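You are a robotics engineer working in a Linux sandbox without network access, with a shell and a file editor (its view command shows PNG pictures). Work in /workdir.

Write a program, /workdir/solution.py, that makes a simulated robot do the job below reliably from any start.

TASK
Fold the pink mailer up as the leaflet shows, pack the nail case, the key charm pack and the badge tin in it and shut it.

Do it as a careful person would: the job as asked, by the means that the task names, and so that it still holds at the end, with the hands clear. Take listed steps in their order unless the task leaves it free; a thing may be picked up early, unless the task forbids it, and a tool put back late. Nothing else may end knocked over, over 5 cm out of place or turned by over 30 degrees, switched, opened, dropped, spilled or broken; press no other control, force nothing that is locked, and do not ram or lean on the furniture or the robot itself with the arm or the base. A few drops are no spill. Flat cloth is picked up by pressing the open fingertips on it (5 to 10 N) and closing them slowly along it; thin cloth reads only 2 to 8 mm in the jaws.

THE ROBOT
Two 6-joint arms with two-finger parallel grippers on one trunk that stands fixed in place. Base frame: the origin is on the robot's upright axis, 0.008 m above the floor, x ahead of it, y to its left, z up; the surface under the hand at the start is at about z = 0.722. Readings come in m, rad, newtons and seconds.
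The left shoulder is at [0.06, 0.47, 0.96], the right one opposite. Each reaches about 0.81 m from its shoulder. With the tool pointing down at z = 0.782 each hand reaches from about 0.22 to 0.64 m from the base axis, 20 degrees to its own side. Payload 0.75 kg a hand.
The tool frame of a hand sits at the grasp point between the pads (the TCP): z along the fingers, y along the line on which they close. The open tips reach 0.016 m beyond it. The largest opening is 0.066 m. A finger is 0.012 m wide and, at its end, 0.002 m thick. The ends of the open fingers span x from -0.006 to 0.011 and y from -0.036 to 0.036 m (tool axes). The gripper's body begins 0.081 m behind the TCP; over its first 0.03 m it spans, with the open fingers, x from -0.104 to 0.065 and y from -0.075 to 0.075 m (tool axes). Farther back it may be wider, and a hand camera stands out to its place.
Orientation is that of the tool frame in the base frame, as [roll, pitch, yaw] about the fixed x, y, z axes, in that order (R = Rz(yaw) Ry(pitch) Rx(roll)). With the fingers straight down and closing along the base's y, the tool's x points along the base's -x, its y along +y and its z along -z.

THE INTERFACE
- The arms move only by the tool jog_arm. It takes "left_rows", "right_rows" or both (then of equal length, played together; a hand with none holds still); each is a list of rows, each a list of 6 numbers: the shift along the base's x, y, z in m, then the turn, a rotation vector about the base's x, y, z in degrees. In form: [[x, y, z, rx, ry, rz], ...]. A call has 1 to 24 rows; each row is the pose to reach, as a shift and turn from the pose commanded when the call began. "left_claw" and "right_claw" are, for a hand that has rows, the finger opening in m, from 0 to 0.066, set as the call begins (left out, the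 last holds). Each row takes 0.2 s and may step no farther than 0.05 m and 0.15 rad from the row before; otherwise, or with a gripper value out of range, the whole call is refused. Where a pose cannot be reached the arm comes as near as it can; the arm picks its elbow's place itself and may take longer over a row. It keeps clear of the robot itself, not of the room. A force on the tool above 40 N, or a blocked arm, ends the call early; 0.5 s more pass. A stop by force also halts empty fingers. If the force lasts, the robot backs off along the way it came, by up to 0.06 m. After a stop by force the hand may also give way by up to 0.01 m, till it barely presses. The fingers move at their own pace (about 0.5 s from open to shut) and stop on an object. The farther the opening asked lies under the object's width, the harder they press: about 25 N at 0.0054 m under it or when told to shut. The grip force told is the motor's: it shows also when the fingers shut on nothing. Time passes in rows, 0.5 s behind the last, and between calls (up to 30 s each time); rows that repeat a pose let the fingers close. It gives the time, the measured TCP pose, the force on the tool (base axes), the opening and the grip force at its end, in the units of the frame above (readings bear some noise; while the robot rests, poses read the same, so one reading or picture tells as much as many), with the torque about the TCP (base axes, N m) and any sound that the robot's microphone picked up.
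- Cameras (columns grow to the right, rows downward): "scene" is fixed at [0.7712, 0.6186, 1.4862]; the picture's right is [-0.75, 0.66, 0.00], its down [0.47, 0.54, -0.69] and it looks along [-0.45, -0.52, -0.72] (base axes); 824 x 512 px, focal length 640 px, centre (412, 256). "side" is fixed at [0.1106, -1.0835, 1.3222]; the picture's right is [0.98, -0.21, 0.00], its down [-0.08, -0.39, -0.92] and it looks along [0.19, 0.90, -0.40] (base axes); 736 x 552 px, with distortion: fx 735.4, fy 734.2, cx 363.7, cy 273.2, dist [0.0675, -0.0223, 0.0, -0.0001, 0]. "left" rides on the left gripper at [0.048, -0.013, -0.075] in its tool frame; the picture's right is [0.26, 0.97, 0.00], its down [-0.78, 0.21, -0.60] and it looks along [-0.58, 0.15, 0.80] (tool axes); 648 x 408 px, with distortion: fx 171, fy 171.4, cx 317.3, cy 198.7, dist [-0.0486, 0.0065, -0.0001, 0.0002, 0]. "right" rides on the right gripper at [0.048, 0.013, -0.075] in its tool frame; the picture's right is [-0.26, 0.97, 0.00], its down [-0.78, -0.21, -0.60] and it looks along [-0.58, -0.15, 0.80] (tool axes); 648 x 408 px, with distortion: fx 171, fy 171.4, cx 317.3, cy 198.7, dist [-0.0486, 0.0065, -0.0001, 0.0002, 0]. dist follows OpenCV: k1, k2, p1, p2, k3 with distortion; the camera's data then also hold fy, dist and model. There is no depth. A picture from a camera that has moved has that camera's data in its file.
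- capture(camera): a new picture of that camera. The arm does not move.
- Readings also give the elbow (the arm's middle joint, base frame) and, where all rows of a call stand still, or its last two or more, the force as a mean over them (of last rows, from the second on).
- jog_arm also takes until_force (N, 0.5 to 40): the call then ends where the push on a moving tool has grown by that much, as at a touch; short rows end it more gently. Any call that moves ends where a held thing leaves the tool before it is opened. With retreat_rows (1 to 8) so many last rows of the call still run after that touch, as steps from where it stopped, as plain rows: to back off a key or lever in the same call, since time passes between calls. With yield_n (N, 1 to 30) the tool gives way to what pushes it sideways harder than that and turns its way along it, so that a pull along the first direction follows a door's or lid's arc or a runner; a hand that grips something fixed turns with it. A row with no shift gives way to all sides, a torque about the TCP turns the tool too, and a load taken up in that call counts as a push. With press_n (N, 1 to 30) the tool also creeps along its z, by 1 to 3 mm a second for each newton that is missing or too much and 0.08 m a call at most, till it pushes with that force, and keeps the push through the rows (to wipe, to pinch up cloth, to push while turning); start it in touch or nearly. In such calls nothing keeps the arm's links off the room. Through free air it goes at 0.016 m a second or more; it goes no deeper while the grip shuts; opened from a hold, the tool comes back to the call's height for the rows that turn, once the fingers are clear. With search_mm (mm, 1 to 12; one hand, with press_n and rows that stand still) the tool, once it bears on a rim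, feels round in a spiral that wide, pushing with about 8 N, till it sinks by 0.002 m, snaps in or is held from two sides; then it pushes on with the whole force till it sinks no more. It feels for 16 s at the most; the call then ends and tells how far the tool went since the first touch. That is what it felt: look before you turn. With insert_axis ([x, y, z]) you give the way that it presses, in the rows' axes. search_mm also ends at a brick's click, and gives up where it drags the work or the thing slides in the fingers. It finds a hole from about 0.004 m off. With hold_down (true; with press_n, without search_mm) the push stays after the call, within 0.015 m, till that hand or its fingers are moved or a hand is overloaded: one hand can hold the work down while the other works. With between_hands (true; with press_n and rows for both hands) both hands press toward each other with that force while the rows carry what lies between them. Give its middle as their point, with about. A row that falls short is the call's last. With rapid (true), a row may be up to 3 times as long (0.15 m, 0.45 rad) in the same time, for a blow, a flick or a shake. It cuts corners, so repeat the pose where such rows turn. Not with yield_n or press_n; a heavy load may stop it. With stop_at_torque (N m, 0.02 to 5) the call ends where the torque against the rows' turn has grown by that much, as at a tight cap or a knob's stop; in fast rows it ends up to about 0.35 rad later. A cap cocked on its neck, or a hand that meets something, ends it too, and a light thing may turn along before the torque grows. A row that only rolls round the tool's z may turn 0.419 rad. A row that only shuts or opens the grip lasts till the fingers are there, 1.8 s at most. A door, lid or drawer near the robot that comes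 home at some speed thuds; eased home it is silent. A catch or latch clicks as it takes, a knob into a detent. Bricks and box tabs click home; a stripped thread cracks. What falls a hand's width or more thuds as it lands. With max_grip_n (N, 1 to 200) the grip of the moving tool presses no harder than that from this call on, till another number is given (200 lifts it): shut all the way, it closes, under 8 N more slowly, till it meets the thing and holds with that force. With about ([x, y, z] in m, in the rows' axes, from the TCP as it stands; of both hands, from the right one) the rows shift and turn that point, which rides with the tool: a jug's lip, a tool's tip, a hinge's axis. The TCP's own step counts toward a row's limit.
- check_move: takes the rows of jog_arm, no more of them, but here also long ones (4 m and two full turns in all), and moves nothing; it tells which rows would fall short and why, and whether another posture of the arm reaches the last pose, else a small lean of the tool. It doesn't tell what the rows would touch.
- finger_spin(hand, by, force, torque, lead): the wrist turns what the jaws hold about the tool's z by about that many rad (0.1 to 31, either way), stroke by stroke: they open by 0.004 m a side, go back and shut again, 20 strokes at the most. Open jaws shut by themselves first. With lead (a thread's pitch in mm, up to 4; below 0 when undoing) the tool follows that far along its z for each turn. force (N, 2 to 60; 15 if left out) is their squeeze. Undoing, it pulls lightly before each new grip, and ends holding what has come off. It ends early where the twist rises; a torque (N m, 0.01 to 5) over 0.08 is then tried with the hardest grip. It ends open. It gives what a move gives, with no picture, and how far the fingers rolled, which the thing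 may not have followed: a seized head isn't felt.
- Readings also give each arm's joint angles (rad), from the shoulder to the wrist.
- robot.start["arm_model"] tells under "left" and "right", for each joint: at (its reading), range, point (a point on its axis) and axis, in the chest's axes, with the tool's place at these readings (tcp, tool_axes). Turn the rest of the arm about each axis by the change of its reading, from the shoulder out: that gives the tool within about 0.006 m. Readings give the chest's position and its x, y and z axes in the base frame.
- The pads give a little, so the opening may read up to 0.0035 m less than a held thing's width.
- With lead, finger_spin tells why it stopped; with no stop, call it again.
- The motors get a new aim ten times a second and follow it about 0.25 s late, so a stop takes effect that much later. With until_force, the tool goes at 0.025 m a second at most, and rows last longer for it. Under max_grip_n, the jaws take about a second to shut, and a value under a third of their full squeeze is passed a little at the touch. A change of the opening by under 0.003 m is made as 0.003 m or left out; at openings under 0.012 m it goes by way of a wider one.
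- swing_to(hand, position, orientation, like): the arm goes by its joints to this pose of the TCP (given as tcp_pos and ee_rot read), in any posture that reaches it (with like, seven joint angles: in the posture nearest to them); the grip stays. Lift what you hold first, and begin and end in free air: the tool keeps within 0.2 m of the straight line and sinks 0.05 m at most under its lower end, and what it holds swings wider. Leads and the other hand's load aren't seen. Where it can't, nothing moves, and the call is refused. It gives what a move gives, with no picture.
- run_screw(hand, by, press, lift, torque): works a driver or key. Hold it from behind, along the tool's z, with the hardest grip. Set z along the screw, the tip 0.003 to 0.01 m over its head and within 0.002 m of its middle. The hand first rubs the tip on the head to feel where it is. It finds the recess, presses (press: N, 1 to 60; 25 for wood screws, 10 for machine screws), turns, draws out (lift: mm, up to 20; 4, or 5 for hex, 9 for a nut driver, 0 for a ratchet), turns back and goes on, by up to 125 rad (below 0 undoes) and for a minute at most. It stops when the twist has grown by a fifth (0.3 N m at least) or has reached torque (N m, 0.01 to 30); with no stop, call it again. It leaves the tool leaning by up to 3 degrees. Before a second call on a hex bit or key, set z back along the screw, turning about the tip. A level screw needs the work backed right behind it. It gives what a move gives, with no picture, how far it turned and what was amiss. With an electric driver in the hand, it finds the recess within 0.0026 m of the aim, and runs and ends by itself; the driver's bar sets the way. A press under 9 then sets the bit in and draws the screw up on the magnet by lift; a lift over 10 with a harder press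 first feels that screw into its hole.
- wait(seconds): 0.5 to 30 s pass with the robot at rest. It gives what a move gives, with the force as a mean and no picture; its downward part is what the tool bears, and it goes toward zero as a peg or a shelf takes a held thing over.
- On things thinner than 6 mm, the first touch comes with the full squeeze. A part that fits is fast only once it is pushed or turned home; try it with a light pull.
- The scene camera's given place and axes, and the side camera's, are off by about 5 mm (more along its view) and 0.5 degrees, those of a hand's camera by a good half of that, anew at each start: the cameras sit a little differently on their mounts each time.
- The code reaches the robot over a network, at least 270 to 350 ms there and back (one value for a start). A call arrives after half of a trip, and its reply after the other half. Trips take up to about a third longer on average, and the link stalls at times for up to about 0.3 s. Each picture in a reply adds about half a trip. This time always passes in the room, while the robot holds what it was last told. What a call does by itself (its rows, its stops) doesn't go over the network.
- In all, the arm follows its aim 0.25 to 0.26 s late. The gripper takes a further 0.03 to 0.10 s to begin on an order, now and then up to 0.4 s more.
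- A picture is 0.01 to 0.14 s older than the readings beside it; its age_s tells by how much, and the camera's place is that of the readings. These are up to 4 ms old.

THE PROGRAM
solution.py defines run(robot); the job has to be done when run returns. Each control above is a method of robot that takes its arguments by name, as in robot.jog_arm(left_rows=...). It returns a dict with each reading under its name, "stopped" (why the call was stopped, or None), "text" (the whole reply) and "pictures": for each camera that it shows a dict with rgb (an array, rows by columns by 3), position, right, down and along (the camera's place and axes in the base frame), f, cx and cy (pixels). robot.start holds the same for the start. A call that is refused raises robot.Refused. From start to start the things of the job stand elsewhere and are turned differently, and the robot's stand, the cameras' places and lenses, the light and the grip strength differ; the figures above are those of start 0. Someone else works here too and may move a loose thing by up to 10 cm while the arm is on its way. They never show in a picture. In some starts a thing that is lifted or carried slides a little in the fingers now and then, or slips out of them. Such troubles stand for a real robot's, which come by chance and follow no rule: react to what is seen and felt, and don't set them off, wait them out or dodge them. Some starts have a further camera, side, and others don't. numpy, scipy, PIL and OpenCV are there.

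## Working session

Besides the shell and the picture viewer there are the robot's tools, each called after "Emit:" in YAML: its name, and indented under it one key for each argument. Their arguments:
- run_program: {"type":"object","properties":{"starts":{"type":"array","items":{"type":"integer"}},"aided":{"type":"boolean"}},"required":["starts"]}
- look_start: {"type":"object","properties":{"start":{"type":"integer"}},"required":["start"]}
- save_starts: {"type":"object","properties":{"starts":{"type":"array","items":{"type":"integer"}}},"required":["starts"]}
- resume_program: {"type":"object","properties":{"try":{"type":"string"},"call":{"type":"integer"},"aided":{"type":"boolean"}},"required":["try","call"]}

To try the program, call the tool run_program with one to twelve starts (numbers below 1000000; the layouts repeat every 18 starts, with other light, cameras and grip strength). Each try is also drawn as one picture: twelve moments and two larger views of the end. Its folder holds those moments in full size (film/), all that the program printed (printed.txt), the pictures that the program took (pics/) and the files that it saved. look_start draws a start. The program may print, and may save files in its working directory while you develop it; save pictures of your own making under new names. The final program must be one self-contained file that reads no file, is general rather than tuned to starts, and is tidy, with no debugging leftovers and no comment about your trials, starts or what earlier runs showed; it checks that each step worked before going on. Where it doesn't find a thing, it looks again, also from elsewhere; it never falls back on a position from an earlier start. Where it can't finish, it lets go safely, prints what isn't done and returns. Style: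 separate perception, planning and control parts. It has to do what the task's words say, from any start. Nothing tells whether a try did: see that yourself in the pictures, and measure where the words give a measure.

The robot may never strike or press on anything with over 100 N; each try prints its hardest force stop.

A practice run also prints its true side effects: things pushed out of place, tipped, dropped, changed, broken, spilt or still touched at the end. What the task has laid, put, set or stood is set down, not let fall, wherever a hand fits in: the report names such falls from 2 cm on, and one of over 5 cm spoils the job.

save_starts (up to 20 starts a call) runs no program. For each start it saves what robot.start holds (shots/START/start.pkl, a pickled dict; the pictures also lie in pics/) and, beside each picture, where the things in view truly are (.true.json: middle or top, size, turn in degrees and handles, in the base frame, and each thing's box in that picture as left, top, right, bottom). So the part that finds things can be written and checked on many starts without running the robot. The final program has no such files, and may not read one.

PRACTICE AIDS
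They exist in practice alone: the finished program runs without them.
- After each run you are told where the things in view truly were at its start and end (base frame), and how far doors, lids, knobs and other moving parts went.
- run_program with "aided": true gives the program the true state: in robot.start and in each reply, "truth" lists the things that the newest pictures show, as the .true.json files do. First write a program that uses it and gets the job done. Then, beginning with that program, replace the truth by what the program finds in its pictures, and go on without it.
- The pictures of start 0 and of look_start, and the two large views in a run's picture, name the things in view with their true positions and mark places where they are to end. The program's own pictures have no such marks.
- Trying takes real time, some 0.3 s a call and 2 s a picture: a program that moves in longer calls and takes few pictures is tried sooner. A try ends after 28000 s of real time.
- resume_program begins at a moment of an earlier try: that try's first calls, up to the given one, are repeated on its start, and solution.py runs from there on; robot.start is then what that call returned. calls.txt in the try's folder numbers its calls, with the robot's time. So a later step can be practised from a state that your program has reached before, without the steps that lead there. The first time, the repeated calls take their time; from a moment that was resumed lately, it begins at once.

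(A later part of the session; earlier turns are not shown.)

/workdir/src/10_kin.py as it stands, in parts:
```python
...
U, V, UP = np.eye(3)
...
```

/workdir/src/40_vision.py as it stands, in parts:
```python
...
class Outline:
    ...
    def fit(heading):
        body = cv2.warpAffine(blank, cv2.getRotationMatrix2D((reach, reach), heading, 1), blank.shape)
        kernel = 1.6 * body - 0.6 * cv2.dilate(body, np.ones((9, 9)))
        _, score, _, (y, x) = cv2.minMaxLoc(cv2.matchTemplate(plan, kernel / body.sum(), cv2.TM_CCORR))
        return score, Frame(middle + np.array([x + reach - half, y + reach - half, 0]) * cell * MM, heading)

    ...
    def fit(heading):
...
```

Emit:
run_program:
  starts: [126,127,128,129,130,131]
  aided: true

```text
start 126: the program ran to its end; ended at 879 s after 419 calls; force stops 0; side effects: none; picture: runs/052_start126/film.png
truly, at the start (base frame, m): pink mailer middle [0.271, 0.04, 0.734], turned -63.0 degrees; nail case middle [0.503, -0.114, 0.741], turned -155.0 degrees; pink mailer inside top [0.275, 0.042, 0.736], turned -63.0 degrees; key charm pack middle [0.49, -0.238, 0.742], turned 40.0 degrees; badge tin middle [0.25, 0.39, 0.742], turned -46.0 degrees; pink mailer left lid wing middle [0.381, 0.22, 0.734], turned to 0.0 degrees (shut 90.0, open 0.0); pink mailer left back ear middle [0.295, 0.188, 0.734], turned to 0.0 degrees (shut 90.0, open 0.0); pink mailer lid middle [0.431, 0.122, 0.734], turned to -0.0 degrees (shut 90.0, open 0.0); pink mailer right wall top middle [0.346, -0.107, 0.734], turned to 0.0 degrees (shut 90.0, open 0.0); pink mailer right inner wall middle [0.362, -0.137, 0.734], turned to 0.0 degrees (shut 90.0, open 0.0); pink mailer back wall middle [0.352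, 0.081, 0.734], turned to -0.0 degrees (shut 90.0, open 0.0); pink mailer right outer wall middle [0.33, -0.076, 0.734], turned to -0.0 degrees (shut 90.0, open 0.0); pink mailer left outer wall middle [0.212, 0.156, 0.734], turned to -0.0 degrees (shut 90.0, open 0.0); pink mailer right front ear middle [0.247, -0.109, 0.734], turned to -0.0 degrees (shut 90.0, open 0.0); pink mailer left wall top middle [0.196, 0.187, 0.734], turned to 0.0 degrees (shut 90.0, open 0.0); pink mailer tuck flap middle [0.507, 0.16, 0.734], turned to -0.0 degrees (shut 90.0, open 0.0)
truly, at the end (base frame, m): pink mailer middle [0.441, -0.014, 0.734], turned -94.0 degrees; nail case middle [0.524, -0.355, 0.741], turned -109.0 degrees; pink mailer inside top [0.445, -0.014, 0.736], turned -94.0 degrees; key charm pack middle [0.424, -0.331, 0.742], turned 34.0 degrees; badge tin middle [0.25, 0.39, 0.742], turned -46.0 degrees; pink mailer right lid wing middle [0.507, -0.129, 0.854], turned to 0.0 degrees (shut 90.0, open 0.0); pink mailer left lid wing middle [0.522, 0.091, 0.854], turned to 0.1 degrees (shut 90.0, open 0.0); pink mailer tuck flap middle [0.525, -0.02, 0.938], turned to -0.0 degrees (shut 90.0, open 0.0); pink mailer left front ear middle [0.395, 0.088, 0.774], turned to 82.3 degrees (shut 90.0, open 0.0); pink mailer right front ear middle [0.357, -0.129, 0.759], turned to -1.0 degrees (shut 90.0, open 0.0); pink mailer right inner wall middle [0.427, -0.211, 0.743], turned to 16.6 degrees (shut 90.0, open 0.0); pink mailer left inner wall middle [0.455, 0.183, 0.745], turned to 19.5 degrees (shut 90.0, open 0.0); pink mailer left back ear middle [0.484, 0.08, 0.767], turned to 85.6 degrees (shut 90.0, open 0.0); pink mailer right back ear middle [0.5, -0.139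, 0.763], turned to -12.4 degrees (shut 90.0, open 0.0); pink mailer lid middle [0.514, -0.019, 0.854], turned to -0.4 degrees (shut 90.0, open 0.0); pink mailer right wall top middle [0.429, -0.178, 0.734], turned to -0.1 degrees (shut 90.0, open 0.0)
truly, parts that move: pink mailer left lid wing turns from 90 (shut) to 0 (open) degrees: 0 at the start, 0 to 0.1 on the way, 0.1 at the end; pink mailer left back ear turns from 90 (shut) to 0 (open) degrees: 0 at the start, -32.1 to 163.5 on the way, 85.6 at the end; pink mailer lid turns from 90 (shut) to 0 (open) degrees: -0 at the start, -0.5 to -0 on the way, -0.4 at the end; pink mailer right wall top turns from 90 (shut) to 0 (open) degrees: 0 at the start, -0.3 to 1.3 on the way, -0.1 at the end; pink mailer right inner wall turns from 90 (shut) to 0 (open) degrees: 0 at the start, 0 to 43.3 on the way, 16.6 at the end; pink mailer back wall turns from 90 (shut) to 0 (open) degrees: -0 at the start, -0 to 88.2 on the way, 83.1 at the end; pink mailer right outer wall turns from 90 (shut) to 0 (open) degrees: -0 at the start, -3.9 to 2.2 on the way, 0.2 at the end; pink mailer left outer wall turns from 90 (shut) to 0 (open) degrees: -0 at the start, -0.4 to 0.7 on the way, 0.3 at the end

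start 127: the program ran to its end; ended at 1358 s after 685 calls; force stops 0; side effects: none; picture: runs/052_start127/film.png
truly, at the start (base frame, m): pink mailer middle [0.32, 0.046, 0.728], turned -107.0 degrees; nail case middle [0.422, -0.291, 0.735], turned -39.0 degrees; pink mailer inside top [0.324, 0.045, 0.729], turned -107.0 degrees; key charm pack middle [0.282, -0.378, 0.735], turned -167.0 degrees; badge tin middle [0.506, 0.289, 0.735], turned 174.0 degrees; pink mailer left outer wall middle [0.358, 0.171, 0.728], turned to -0.0 degrees (shut 90.0, open 0.0); pink mailer left wall top middle [0.368, 0.204, 0.728], turned to 0.0 degrees (shut 90.0, open 0.0); pink mailer left back ear middle [0.441, 0.136, 0.728], turned to 0.0 degrees (shut 90.0, open 0.0); pink mailer left inner wall middle [0.378, 0.237, 0.728], turned to 0.0 degrees (shut 90.0, open 0.0); pink mailer left front ear middle [0.27, 0.188, 0.728], turned to -0.0 degrees (shut 90.0, open 0.0); pink mailer back wall middle [0.407, 0.02, 0.728], turned to -0.0 degrees (shut 90.0, open 0.0); pink mailer left lid wing middle [0.524, 0.099, 0.728], turned to 0.0 degrees (shut 90.0, open 0.0); pink mailer front wall middle [0.234, 0.073, 0.728], turned to 0.0 degrees (shut 90.0, open 0.0); pink mailer lid middle [0.491, -0.006, 0.728], turned to -0.0 degrees (shut 90.0, open 0.0); pink mailer right inner wall middle [0.261, -0.144, 0.728], turned to 0.0 degrees (shut 90.0, open 0.0); pink mailer right back ear middle [0.37, -0.096, 0.728], turned to 0.0 degrees (shut 90.0, open 0.0)
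truly, at the end (base frame, m): pink mailer middle [0.398, 0.026, 0.728], turned -92.0 degrees; nail case middle [0.395, -0.04, 0.738], turned -1.0 degrees; pink mailer inside top [0.402, 0.026, 0.729], turned -92.0 degrees; key charm pack middle [0.385, -0.054, 0.77], turned -100.0 degrees; badge tin middle [0.511, 0.313, 0.735], turned 174.0 degrees; pink mailer left lid wing middle [0.462, 0.134, 0.849], turned to 0.1 degrees (shut 90.0, open 0.0); pink mailer right lid wing middle [0.454, -0.086, 0.849], turned to 0.0 degrees (shut 90.0, open 0.0); pink mailer left wall top middle [0.401, 0.121, 0.791], turned to 83.5 degrees (shut 90.0, open 0.0); pink mailer right wall top middle [0.394, -0.069, 0.791], turned to 84.6 degrees (shut 90.0, open 0.0); pink mailer tuck flap middle [0.459, 0.024, 0.934], turned to 0.0 degrees (shut 90.0, open 0.0); pink mailer left outer wall middle [0.401, 0.124, 0.76], turned to 89.6 degrees (shut 90.0, open 0.0); pink mailer right outer wall middle [0.394, -0.072, 0.76], turned to 89.6 degrees (shut 90.0, open 0.0); pink mailer left front ear middle [0.368, 0.122, 0.758], turned to 89.5 degrees (shut 90.0, open 0.0); pink mailer right front ear middle [0.361, -0.068, 0.758], turned to 89.5 degrees (shut 90.0, open 0.0); pink mailer left inner wall middle [0.401, 0.117, 0.761], turned to 95.8 degrees (shut 90.0, open 0.0); pink mailer right inner wall middle [0.394, -0.065, 0.761], turned to 94.7 degrees (shut 90.0, open 0.0)
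truly, parts that move: pink mailer left outer wall turns from 90 (shut) to 0 (open) degrees: -0 at the start, -0 to 90.4 on the way, 89.6 at the end; pink mailer left wall top turns from 90 (shut) to 0 (open) degrees: 0 at the start, -3.7 to 99.3 on the way, 83.5 at the end; pink mailer left back ear turns from 90 (shut) to 0 (open) degrees: 0 at the start, -35.4 to 167.6 on the way, 89.5 at the end; pink mailer left inner wall turns from 90 (shut) to 0 (open) degrees: 0 at the start, 0 to 111 on the way, 95.8 at the end; pink mailer left front ear turns from 90 (shut) to 0 (open) degrees: -0 at the start, -5.9 to 171.8 on the way, 89.5 at the end; pink mailer back wall turns from 90 (shut) to 0 (open) degrees: -0 at the start, -0 to 108 on the way, 89.5 at the end; pink mailer left lid wing turns from 90 (shut) to 0 (open) degrees: 0 at the start, 0 to 0.1 on the way, 0.1 at the end; pink mailer front wall turns from 90 (shut) to 0 (open) degrees: 0 at the start, 0 to 139.3 on the way, 89.8 at the end

start 128: the program ran to its end; ended at 1280 s after 634 calls; force stops 0; side effects: none; picture: runs/052_start128/film.png
truly, at the start (base frame, m): pink mailer middle [0.249, -0.12, 0.734], turned -105.0 degrees; nail case middle [0.293, -0.513, 0.741], turned 59.0 degrees; pink mailer inside top [0.253, -0.121, 0.735], turned -105.0 degrees; key charm pack middle [0.445, -0.376, 0.741], turned 25.0 degrees; badge tin middle [0.252, 0.169, 0.741], turned 153.0 degrees; pink mailer left back ear middle [0.367, -0.026, 0.734], turned to 0.0 degrees (shut 90.0, open 0.0); pink mailer left outer wall middle [0.283, 0.005, 0.734], turned to -0.0 degrees (shut 90.0, open 0.0); pink mailer left wall top middle [0.292, 0.039, 0.734], turned to 0.0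 degrees (shut 90.0, open 0.0); pink mailer left inner wall middle [0.3, 0.072, 0.734], turned to 0.0 degrees (shut 90.0, open 0.0); pink mailer left lid wing middle [0.452, -0.06, 0.734], turned to 0.0 degrees (shut 90.0, open 0.0); pink mailer back wall middle [0.337, -0.144, 0.734], turned to -0.0 degrees (shut 90.0, open 0.0); pink mailer left front ear middle [0.194, 0.02, 0.734], turned to -0.0 degrees (shut 90.0, open 0.0); pink mailer lid middle [0.423, -0.166, 0.734], turned to -0.0 degrees (shut 90.0, open 0.0); pink mailer front wall middle [0.162, -0.097, 0.734], turned to 0.0 degrees (shut 90.0, open 0.0); pink mailer tuck flap middle [0.505, -0.188, 0.734], turned to -0.0 degrees (shut 90.0, open 0.0); pink mailer right back ear middle [0.304, -0.26, 0.734], turned to 0.0 degrees (shut 90.0, open 0.0)
truly, at the end (base frame, m): pink mailer middle [0.393, -0.004, 0.734], turned -89.0 degrees; nail case middle [0.397, -0.055, 0.744], turned -1.0 degrees; pink mailer inside top [0.397, -0.004, 0.735], turned -89.0 degrees; key charm pack middle [0.384, -0.016, 0.759], turned -31.0 degrees; badge tin middle [0.463, 0.303, 0.741], turned 153.0 degrees; pink mailer right lid wing middle [0.457, -0.113, 0.855], turned to 0.0 degrees (shut 90.0, open 0.0); pink mailer left lid wing middle [0.451, 0.108, 0.855], turned to 0.1 degrees (shut 90.0, open 0.0); pink mailer right wall top middle [0.396, -0.099, 0.797], turned to 80.5 degrees (shut 90.0, open 0.0); pink mailer left wall top middle [0.391, 0.091, 0.797], turned to 80.3 degrees (shut 90.0, open 0.0); pink mailer tuck flap middle [0.455, -0.003, 0.939], turned to 0.0 degrees (shut 90.0, open 0.0); pink mailer right outer wall middle [0.396, -0.103, 0.765], turned to 89.6 degrees (shut 90.0, open 0.0);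 pink mailer left outer wall middle [0.391, 0.094, 0.765], turned to 89.6 degrees (shut 90.0, open 0.0); pink mailer right front ear middle [0.363, -0.1, 0.764], turned to 89.5 degrees (shut 90.0, open 0.0); pink mailer right inner wall middle [0.396, -0.095, 0.767], turned to 98.8 degrees (shut 90.0, open 0.0); pink mailer left front ear middle [0.358, 0.09, 0.764], turned to 89.5 degrees (shut 90.0, open 0.0); pink mailer left inner wall middle [0.391, 0.087, 0.767], turned to 98.9 degrees (shut 90.0, open 0.0)
truly, parts that move: pink mailer left back ear turns from 90 (shut) to 0 (open) degrees: 0 at the start, -31.2 to 161.6 on the way, 89.5 at the end; pink mailer left outer wall turns from 90 (shut) to 0 (open) degrees: -0 at the start, -0.1 to 90.4 on the way, 89.6 at the end; pink mailer left wall top turns from 90 (shut) to 0 (open) degrees: 0 at the start, -3.2 to 96.1 on the way, 80.3 at the end; pink mailer left inner wall turns from 90 (shut) to 0 (open) degrees: 0 at the start, 0 to 110.7 on the way, 98.9 at the end; pink mailer left lid wing turns from 90 (shut) to 0 (open) degrees: 0 at the start, 0 to 0.1 on the way, 0.1 at the end; pink mailer back wall turns from 90 (shut) to 0 (open) degrees: -0 at the start, -0 to 107.8 on the way, 89.4 at the end; pink mailer left front ear turns from 90 (shut) to 0 (open) degrees: -0 at the start, -6.7 to 172 on the way, 89.5 at the end; pink mailer lid turns from 90 (shut) to 0 (open) degrees: -0 at the start, -0.6 to -0 on the way, -0.4 at the end

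start 129: the program ran to its end; ended at 1382 s after 707 calls; force stops 0; side effects: order nails was dropped, not set down; nail case was let fall 5 cm into its place; picture: runs/052_start129/film.png
truly, at the start (base frame, m): pink mailer middle [0.275, 0.033, 0.738], turned -79.0 degrees; nail case middle [0.278, -0.298, 0.745], turned -39.0 degrees; pink mailer inside top [0.279, 0.034, 0.739], turned -79.0 degrees; key charm pack middle [0.461, -0.309, 0.745], turned -143.0 degrees; badge tin middle [0.245, 0.447, 0.745], turned -73.0 degrees; pink mailer left back ear middle [0.338, 0.169, 0.738], turned to 0.0 degrees (shut 90.0, open 0.0); pink mailer left lid wing middle [0.43, 0.176, 0.738], turned to 0.0 degrees (shut 90.0, open 0.0); pink mailer right inner wall middle [0.314, -0.162, 0.738], turned to 0.0 degrees (shut 90.0, open 0.0); pink mailer right wall top middle [0.307, -0.129, 0.738], turned to 0.0 degrees (shut 90.0, open 0.0); pink mailer back wall middle [0.364, 0.051, 0.738], turned to -0.0 degrees (shut 90.0, open 0.0); pink mailer lid middle [0.451, 0.068, 0.738], turned to -0.0 degrees (shut 90.0, open 0.0); pink mailer right outer wall middle [0.3, -0.094, 0.738], turned to -0.0 degrees (shut 90.0, open 0.0); pink mailer left outer wall middle [0.249, 0.161, 0.738], turned to -0.0 degrees (shut 90.0, open 0.0); pink mailer right back ear middle [0.386, -0.068, 0.738], turned to 0.0 degrees (shut 90.0, open 0.0); pink mailer left wall top middle [0.243, 0.195, 0.738], turned to 0.0 degrees (shut 90.0, open 0.0); pink mailer left inner wall middle [0.236, 0.228, 0.738], turned to 0.0 degrees (shut 90.0, open 0.0)
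truly, at the end (base frame, m): pink mailer middle [0.396, -0.077, 0.738], turned -89.0 degrees; nail case middle [0.398, -0.133, 0.748], turned 1.0 degrees; pink mailer inside top [0.4, -0.077, 0.739], turned -89.0 degrees; key charm pack middle [0.387, -0.022, 0.748], turned -89.0 degrees; badge tin middle [0.372, 0.142, 0.763], turned 180.0 degrees; pink mailer right lid wing middle [0.459, -0.186, 0.859], turned to 0.0 degrees (shut 90.0, open 0.0); pink mailer left lid wing middle [0.453, 0.034, 0.859], turned to 0.1 degrees (shut 90.0, open 0.0); pink mailer right wall top middle [0.398, -0.173, 0.801], turned to 81.0 degrees (shut 90.0, open 0.0); pink mailer left wall top middle [0.394, 0.018, 0.801], turned to 81.8 degrees (shut 90.0, open 0.0); pink mailer tuck flap middle [0.457, -0.076, 0.943], turned to 0.0 degrees (shut 90.0, open 0.0); pink mailer right outer wall middle [0.398, -0.176, 0.77], turned to 89.6 degrees (shut 90.0, open 0.0); pink mailer left outer wall middle [0.393, 0.021, 0.77], turned to 89.6 degrees (shut 90.0, open 0.0); pink mailer right front ear middle [0.365, -0.173, 0.768], turned to 89.5 degrees (shut 90.0, open 0.0); pink mailer left front ear middle [0.361, 0.017, 0.768], turned to 89.5 degrees (shut 90.0, open 0.0); pink mailer right inner wall middle [0.398, -0.169, 0.771], turned to 98.3 degrees (shut 90.0, open 0.0); pink mailer left inner wall middle [0.394, 0.014, 0.771], turned to 97.5 degrees (shut 90.0, open 0.0)
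truly, parts that move: pink mailer left back ear turns from 90 (shut) to 0 (open) degrees: 0 at the start, -34.3 to 165.4 on the way, 89.5 at the end; pink mailer left lid wing turns from 90 (shut) to 0 (open) degrees: 0 at the start, 0 to 0.1 on the way, 0.1 at the end; pink mailer right inner wall turns from 90 (shut) to 0 (open) degrees: 0 at the start, 0 to 111.5 on the way, 98.3 at the end; pink mailer right wall top turns from 90 (shut) to 0 (open) degrees: 0 at the start, -3.3 to 98.3 on the way, 81 at the end; pink mailer back wall turns from 90 (shut) to 0 (open) degrees: -0 at the start, -0 to 90.2 on the way, 89.5 at the end; pink mailer lid turns from 90 (shut) to 0 (open) degrees: -0 at the start, -0.6 to 0.2 on the way, -0.1 at the end; pink mailer right outer wall turns from 90 (shut) to 0 (open) degrees: -0 at the start, -5.1 to 90.5 on the way, 89.6 at the end; pink mailer left outer wall turns from 90 (shut) to 0 (open) degrees: -0 at the start, -0 to 90.4 on the way, 89.6 at the end

start 130: the program ran to its end; ended at 1590 s after 775 calls; force stops 0; side effects: nail case was let fall 5 cm into its place; picture: runs/052_start130/film.png
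truly, at the start (base frame, m): pink mailer middle [0.324, -0.076, 0.73], turned -106.0 degrees; nail case middle [0.558, -0.39, 0.737], turned 48.0 degrees; pink mailer inside top [0.328, -0.077, 0.731], turned -106.0 degrees; key charm pack middle [0.464, -0.508, 0.737], turned 174.0 degrees; badge tin middle [0.437, 0.218, 0.737], turned 78.0 degrees; pink mailer left outer wall middle [0.359, 0.049, 0.73], turned to -0.0 degrees (shut 90.0, open 0.0); pink mailer right inner wall middle [0.27, -0.268, 0.73], turned to 0.0 degrees (shut 90.0, open 0.0); pink mailer left wall top middle [0.368, 0.083, 0.73], turned to 0.0 degrees (shut 90.0, open 0.0); pink mailer left back ear middle [0.442, 0.017, 0.73], turned to 0.0 degrees (shut 90.0, open 0.0); pink mailer right wall top middle [0.279, -0.235, 0.73], turned to 0.0 degrees (shut 90.0, open 0.0); pink mailer left front ear middle [0.271, 0.065, 0.73], turned to -0.0 degrees (shut 90.0, open 0.0); pink mailer back wall middle [0.411, -0.101, 0.73], turned to -0.0 degrees (shut 90.0, open 0.0); pink mailer right back ear middle [0.377, -0.217, 0.73], turned to 0.0 degrees (shut 90.0, open 0.0); pink mailer left inner wall middle [0.378, 0.116, 0.73], turned to 0.0 degrees (shut 90.0, open 0.0); pink mailer front wall middle [0.237, -0.052, 0.73], turned to 0.0 degrees (shut 90.0, open 0.0); pink mailer right outer wall middle [0.289, -0.201, 0.73], turned to -0.0 degrees (shut 90.0, open 0.0)
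truly, at the end (base frame, m): pink mailer middle [0.383, 0.058, 0.73], turned -91.0 degrees; nail case middle [0.377, 0.004, 0.74], turned 179.0 degrees; pink mailer inside top [0.387, 0.058, 0.731], turned -91.0 degrees; key charm pack middle [0.383, 0.111, 0.74], turned -91.0 degrees; badge tin middle [0.381, 0.054, 0.74], turned 135.0 degrees; pink mailer left wall top middle [0.385, 0.153, 0.793], turned to 81.8 degrees (shut 90.0, open 0.0); pink mailer right wall top middle [0.381, -0.037, 0.793], turned to 80.9 degrees (shut 90.0, open 0.0); pink mailer left lid wing middle [0.386, 0.146, 0.767], turned to 89.1 degrees (shut 90.0, open 0.0); pink mailer right lid wing middle [0.382, -0.029, 0.767], turned to 89.1 degrees (shut 90.0, open 0.0); pink mailer left outer wall middle [0.385, 0.157, 0.761], turned to 89.6 degrees (shut 90.0, open 0.0); pink mailer right outer wall middle [0.381, -0.04, 0.761], turned to 89.6 degrees (shut 90.0, open 0.0); pink mailer right front ear middle [0.348, -0.036, 0.76], turned to 89.5 degrees (shut 90.0, open 0.0); pink mailer left front ear middle [0.352, 0.154, 0.76], turned to 89.5 degrees (shut 90.0, open 0.0); pink mailer left inner wall middle [0.385, 0.15, 0.763], turned to 97.5 degrees (shut 90.0, open 0.0); pink mailer right inner wall middle [0.381, -0.033, 0.763], turned to 98.3 degrees (shut 90.0, open 0.0); pink mailer left back ear middle [0.417, 0.153, 0.759], turned to 89.5 degrees (shut 90.0, open 0.0)
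truly, parts that move: pink mailer left outer wall turns from 90 (shut) to 0 (open) degrees: -0 at the start, -0.3 to 90.4 on the way, 89.6 at the end; pink mailer right inner wall turns from 90 (shut) to 0 (open) degrees: 0 at the start, 0 to 110.9 on the way, 98.3 at the end; pink mailer left wall top turns from 90 (shut) to 0 (open) degrees: 0 at the start, -3.4 to 99.2 on the way, 81.8 at the end; pink mailer left back ear turns from 90 (shut) to 0 (open) degrees: 0 at the start, -33.4 to 165.3 on the way, 89.5 at the end; pink mailer right wall top turns from 90 (shut) to 0 (open) degrees: 0 at the start, -3.5 to 98.1 on the way, 80.9 at the end; pink mailer left front ear turns from 90 (shut) to 0 (open) degrees: -0 at the start, -5.4 to 172 on the way, 89.5 at the end; pink mailer back wall turns from 90 (shut) to 0 (open) degrees: -0 at the start, -0 to 91.2 on the way, 91.1 at the end; pink mailer right back ear turns from 90 (shut) to 0 (open) degrees: 0 at the start, -29.7 to 164.9 on the way, 89.5 at the end

start 131: the program ran to its end; ended at 1125 s after 553 calls; force stops 2, the hardest at 40 N; side effects: none; picture: runs/052_start131/film.png
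truly, at the start (base frame, m): pink mailer middle [0.304, -0.131, 0.722], turned -89.0 degrees; nail case middle [0.506, -0.362, 0.729], turned -59.0 degrees; pink mailer inside top [0.308, -0.13, 0.724], turned -89.0 degrees; key charm pack middle [0.491, -0.496, 0.73], turned -3.0 degrees; badge tin middle [0.348, 0.3, 0.73], turned 143.0 degrees; pink mailer right inner wall middle [0.309, -0.33, 0.722], turned to 0.0 degrees (shut 90.0, open 0.0); pink mailer right wall top middle [0.308, -0.295, 0.722], turned to 0.0 degrees (shut 90.0, open 0.0); pink mailer right outer wall middle [0.307, -0.26, 0.722], turned to -0.0 degrees (shut 90.0, open 0.0); pink mailer right front ear middle [0.218, -0.254, 0.722], turned to -0.0 degrees (shut 90.0, open 0.0); pink mailer right back ear middle [0.396, -0.249, 0.722], turned to 0.0 degrees (shut 90.0, open 0.0); pink mailer left wall top middle [0.3, 0.034, 0.722], turned to 0.0 degrees (shut 90.0, open 0.0); pink mailer left outer wall middle [0.301, -0.001, 0.722], turned to -0.0 degrees (shut 90.0, open 0.0); pink mailer left inner wall middle [0.299, 0.069, 0.722], turned to 0.0 degrees (shut 90.0, open 0.0); pink mailer left front ear middle [0.212, -0.012, 0.722], turned to -0.0 degrees (shut 90.0, open 0.0); pink mailer left back ear middle [0.39, -0.007, 0.722], turned to 0.0 degrees (shut 90.0, open 0.0); pink mailer right lid wing middle [0.487, -0.236, 0.722], turned to 0.0 degrees (shut 90.0, open 0.0)
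truly, at the end (base frame, m): pink mailer middle [0.413, 0.043, 0.722], turned -89.0 degrees; nail case middle [0.399, -0.038, 0.746], turned 1.0 degrees; pink mailer inside top [0.417, 0.043, 0.724], turned -89.0 degrees; key charm pack middle [0.491, -0.496, 0.73], turned -3.0 degrees; badge tin middle [0.344, 0.311, 0.73], turned 144.0 degrees; pink mailer left lid wing middle [0.471, 0.155, 0.843], turned to 0.1 degrees (shut 90.0, open 0.0); pink mailer right lid wing middle [0.475, -0.066, 0.843], turned to 0.0 degrees (shut 90.0, open 0.0); pink mailer left wall top middle [0.411, 0.139, 0.786], turned to 81.8 degrees (shut 90.0, open 0.0); pink mailer tuck flap middle [0.474, 0.044, 0.928], turned to -0.0 degrees (shut 90.0, open 0.0); pink mailer right wall top middle [0.415, -0.052, 0.786], turned to 77.4 degrees (shut 90.0, open 0.0); pink mailer left outer wall middle [0.411, 0.142, 0.754], turned to 89.6 degrees (shut 90.0, open 0.0); pink mailer left front ear middle [0.378, 0.138, 0.752], turned to 89.5 degrees (shut 90.0, open 0.0); pink mailer left inner wall middle [0.411, 0.135, 0.755], turned to 97.4 degrees (shut 90.0, open 0.0); pink mailer lid middle [0.473, 0.044, 0.843], turned to -0.3 degrees (shut 90.0, open 0.0); pink mailer right outer wall middle [0.415, -0.055, 0.754], turned to 89.7 degrees (shut 90.0, open 0.0); pink mailer left back ear middle [0.444, 0.139, 0.752], turned to 89.5 degrees (shut 90.0, open 0.0)
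truly, parts that move: pink mailer right inner wall turns from 90 (shut) to 0 (open) degrees: 0 at the start, 0 to 112 on the way, 101.8 at the end; pink mailer right wall top turns from 90 (shut) to 0 (open) degrees: 0 at the start, -3.3 to 80.4 on the way, 77.4 at the end; pink mailer right outer wall turns from 90 (shut) to 0 (open) degrees: -0 at the start, -3.9 to 90.5 on the way, 89.7 at the end; pink mailer right front ear turns from 90 (shut) to 0 (open) degrees: -0 at the start, -7.1 to 170.8 on the way, 89.5 at the end; pink mailer right back ear turns from 90 (shut) to 0 (open) degrees: 0 at the start, -27.8 to 167.7 on the way, 89.5 at the end; pink mailer left wall top turns from 90 (shut) to 0 (open) degrees: 0 at the start, -3.6 to 99.4 on the way, 81.8 at the end; pink mailer left outer wall turns from 90 (shut) to 0 (open) degrees: -0 at the start, -0 to 90.4 on the way, 89.6 at the end; pink mailer left inner wall turns from 90 (shut) to 0 (open) degrees: 0 at the start, 0 to 110.4 on the way, 97.4 at the end
```

```bash
cd /workdir; cat > dev/f <<'E'
#!/bin/bash
cd /workdir; for d in runs/$1_*$2; do echo "== $d"; grep -E '^(EXC|Could|PROV|FELL|[0-9]+ raked)' $d/out.txt | grep -v 'provoked slip' | sed -E 's/; the commanded pose is now the measured one//; s/Could not (pack the [a-z ]*|shut the lid): //; s/PROVOKE/P/; s/EXC gave up.*/GAVE UP/; s/.*fingers do not fit.*/(rake)/; s/the (nail case|key charm pack|badge tin) //' | grep -v '(rake)' | cut -c1-100 | uniq -c | sed 's/^ *//; s/^1 //'; done
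E
chmod +x dev/f; dev/f 052; sed -n '/^STEP 9/,$p' runs/052_start126/out.txt | cut -c1-130 | head -14
```

```text
== runs/052_start126
6 Could not fold the right ears in: the wall is not in the left hand's fingers.
GAVE UP
== runs/052_start127
P nail case 125 420
FELL 440 nail [ -17 -143 9] yaw -4 tilt 0 seen False
lay too close to the mailer.
P key charm pack 86 541
FELL 561 key [ -7 -75 44] yaw 84 tilt 90 seen [ 0 -75 21]
2 is not in the right hand's fingers.
617 raked t1220 (398,19,-2) | l w15 q6 F[ 8 -3 14] e[ 1 1 -1] r w0 q24 F[-11 -19 3] e[ -4 -6 -11]
FELL 636 key [-10 -80 44] yaw 86 tilt 90 seen [ -3 -81 21]
is not in the right hand's fingers.
671 raked t1331 (398,26,-2) | l w15 q7 F[ 4 -3 15] e[ 0 0 -1] r w0 q27 F[-11 -20 2] e[ -3 -5 -11]
GAVE UP
== runs/052_start128
P nail case 110 460
FELL 480 nail [ -49 -244 9] yaw -22 tilt 0 seen False
P key charm pack 78 518
FELL 538 key [-11 -20 23] yaw 89 tilt 151 seen [ -9 -21 3]
5 is not in the right hand's fingers.
GAVE UP
== runs/052_start129
P nail case 70 408
FELL 428 nail [ -9 -67 12] yaw 0 tilt 0 seen [ -7 -66 3]
443 raked t930 (393,5,4) | l w15 q7 F[ 0 -1 18] e[0 1 0] r w0 q26 F[ -9 -18 11] e[ 0 -3 0]
FELL 462 nail [ 4 -37 12] yaw 0 tilt 0 seen [ 4 -37 3]
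P key charm pack 40 491
FELL 511 key [ -9 -37 29] yaw -90 tilt 0 seen [ -6 -39 21]
P badge tin 92 540
FELL 562 badg [-12 143 27] yaw -1 tilt 86 seen False
lay too close to the mailer.
4 is not in the left hand's fingers.
GAVE UP
== runs/052_start130
stopped in row 19 (right hand): the held thing left the tool.
P nail case 92 468
FELL 488 nail [ -9 -45 12] yaw 0 tilt 180 seen [ -8 -46 3]
P key charm pack 125 519
FELL 539 key [ -13 -168 9] yaw -87 tilt 180 seen False
lay too close to the mailer.
P badge tin 40 639
stopped in row 6 (left hand): the held thing left the tool.
FELL 659 badg [ -9 163 9] yaw 62 tilt 0 seen False
== runs/052_start131
P nail case 78 426
FELL 446 nail [-13 -68 25] yaw -5 tilt 90 seen [ 4 -65 3]
461 raked t948 (395,5,3) | l w15 q7 F[ 2 -1 15] e[ 0 1 -1] r w0 q22 F[-11 -18 3] e[ -5 -4 -12]
FELL 480 nail [-13 -75 25] yaw -4 tilt 90 seen [ -7 -74 3]
stopped in row 10 (right hand): the force on the tool passed its limit at 40 N (the readings are fro
stopped in row 11 (right hand): the force on the tool passed its limit at 40 N (the readings are fro
2 is not in the right hand's fingers.
GAVE UP
STEP 9 fold the left ears in t632 (402,1,2) bw=86 fw=89 lbe=86 lfe=90 liw=20 rbe=-12 riw=17 call 297
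303 survey r [203.0, 0.88] d[-3.2 2.6 1.7] 0.2 (402,0,3) fw=76
305 survey l [240.0, 0.93] d[-4.3 4.2 1.7] 0.3 (402,0,3) 
Could not fold the right ears in: the wall is not in the left hand's fingers.
LETGO 309 fold_ears steady_for hold pinch feel require (444,-17,-5 tilt12) fw=47 lfe=82
326 survey l [234.0, 0.85] d[-4.8 3.8 1.7] 0.2 lfe:92/82 (441,-14,-4) bw=83 fw=58
Could not fold the right ears in: the wall is not in the left hand's fingers.
LETGO 330 fold_ears steady_for hold pinch feel require (441,-14,-4) 
345 survey l [236.0, 0.87] d[-4.7 4.2 1.7] 0.2 lfe:92/82 (441,-14,-4) 
Could not fold the right ears in: the wall is not in the left hand's fingers.
LETGO 349 fold_ears steady_for hold pinch feel require (441,-14,-4) 
364 survey l [256.0, 0.84] d[-4.8 3.5 1.7] 0.3 lfe:92/82 (441,-14,-4) 
Could not fold the right ears in: the wall is not in the left hand's fingers.
LETGO 368 fold_ears steady_for hold pinch feel require (441,-14,-4) 
```

```bash
cd /workdir && wc -l src/* && ls dev
```

```text
   126 src/10_kin.py
   123 src/20_model.py
   510 src/40_vision.py
   284 src/50_plan.py
   266 src/55_control.py
   877 src/60_job.py
  2186 total
a1.py
a2.py
a3.py
a4.py
a5.py
a6.py
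build.sh
cl.py
cmdest.py
d1.py
d2.py
devlib.py
dry.py
e1.py
e10.py
e11.py
e12.py
e13.py
e14.py
e15.py
e16.py
e17.py
e18.py
e2.py
e20.py
e21.py
e22.py
e23.py
e24.py
e3.py
e4.py
e5.py
e6.py
e7.py
e8.py
e9.py
ed.py
ends.py
f
final.sh
final_050.py
flaps.py
flatfit.py
geo.py
handview.py
kin.py
lg.py
lib0.py
ll.py
mont.py
o
ortho.py
ortho2.py
pf.py
pre.py
s
s1.py
showlog.py
sim.py
survey.py
tipfit.py
tr.py
tray.py
votes.py
```

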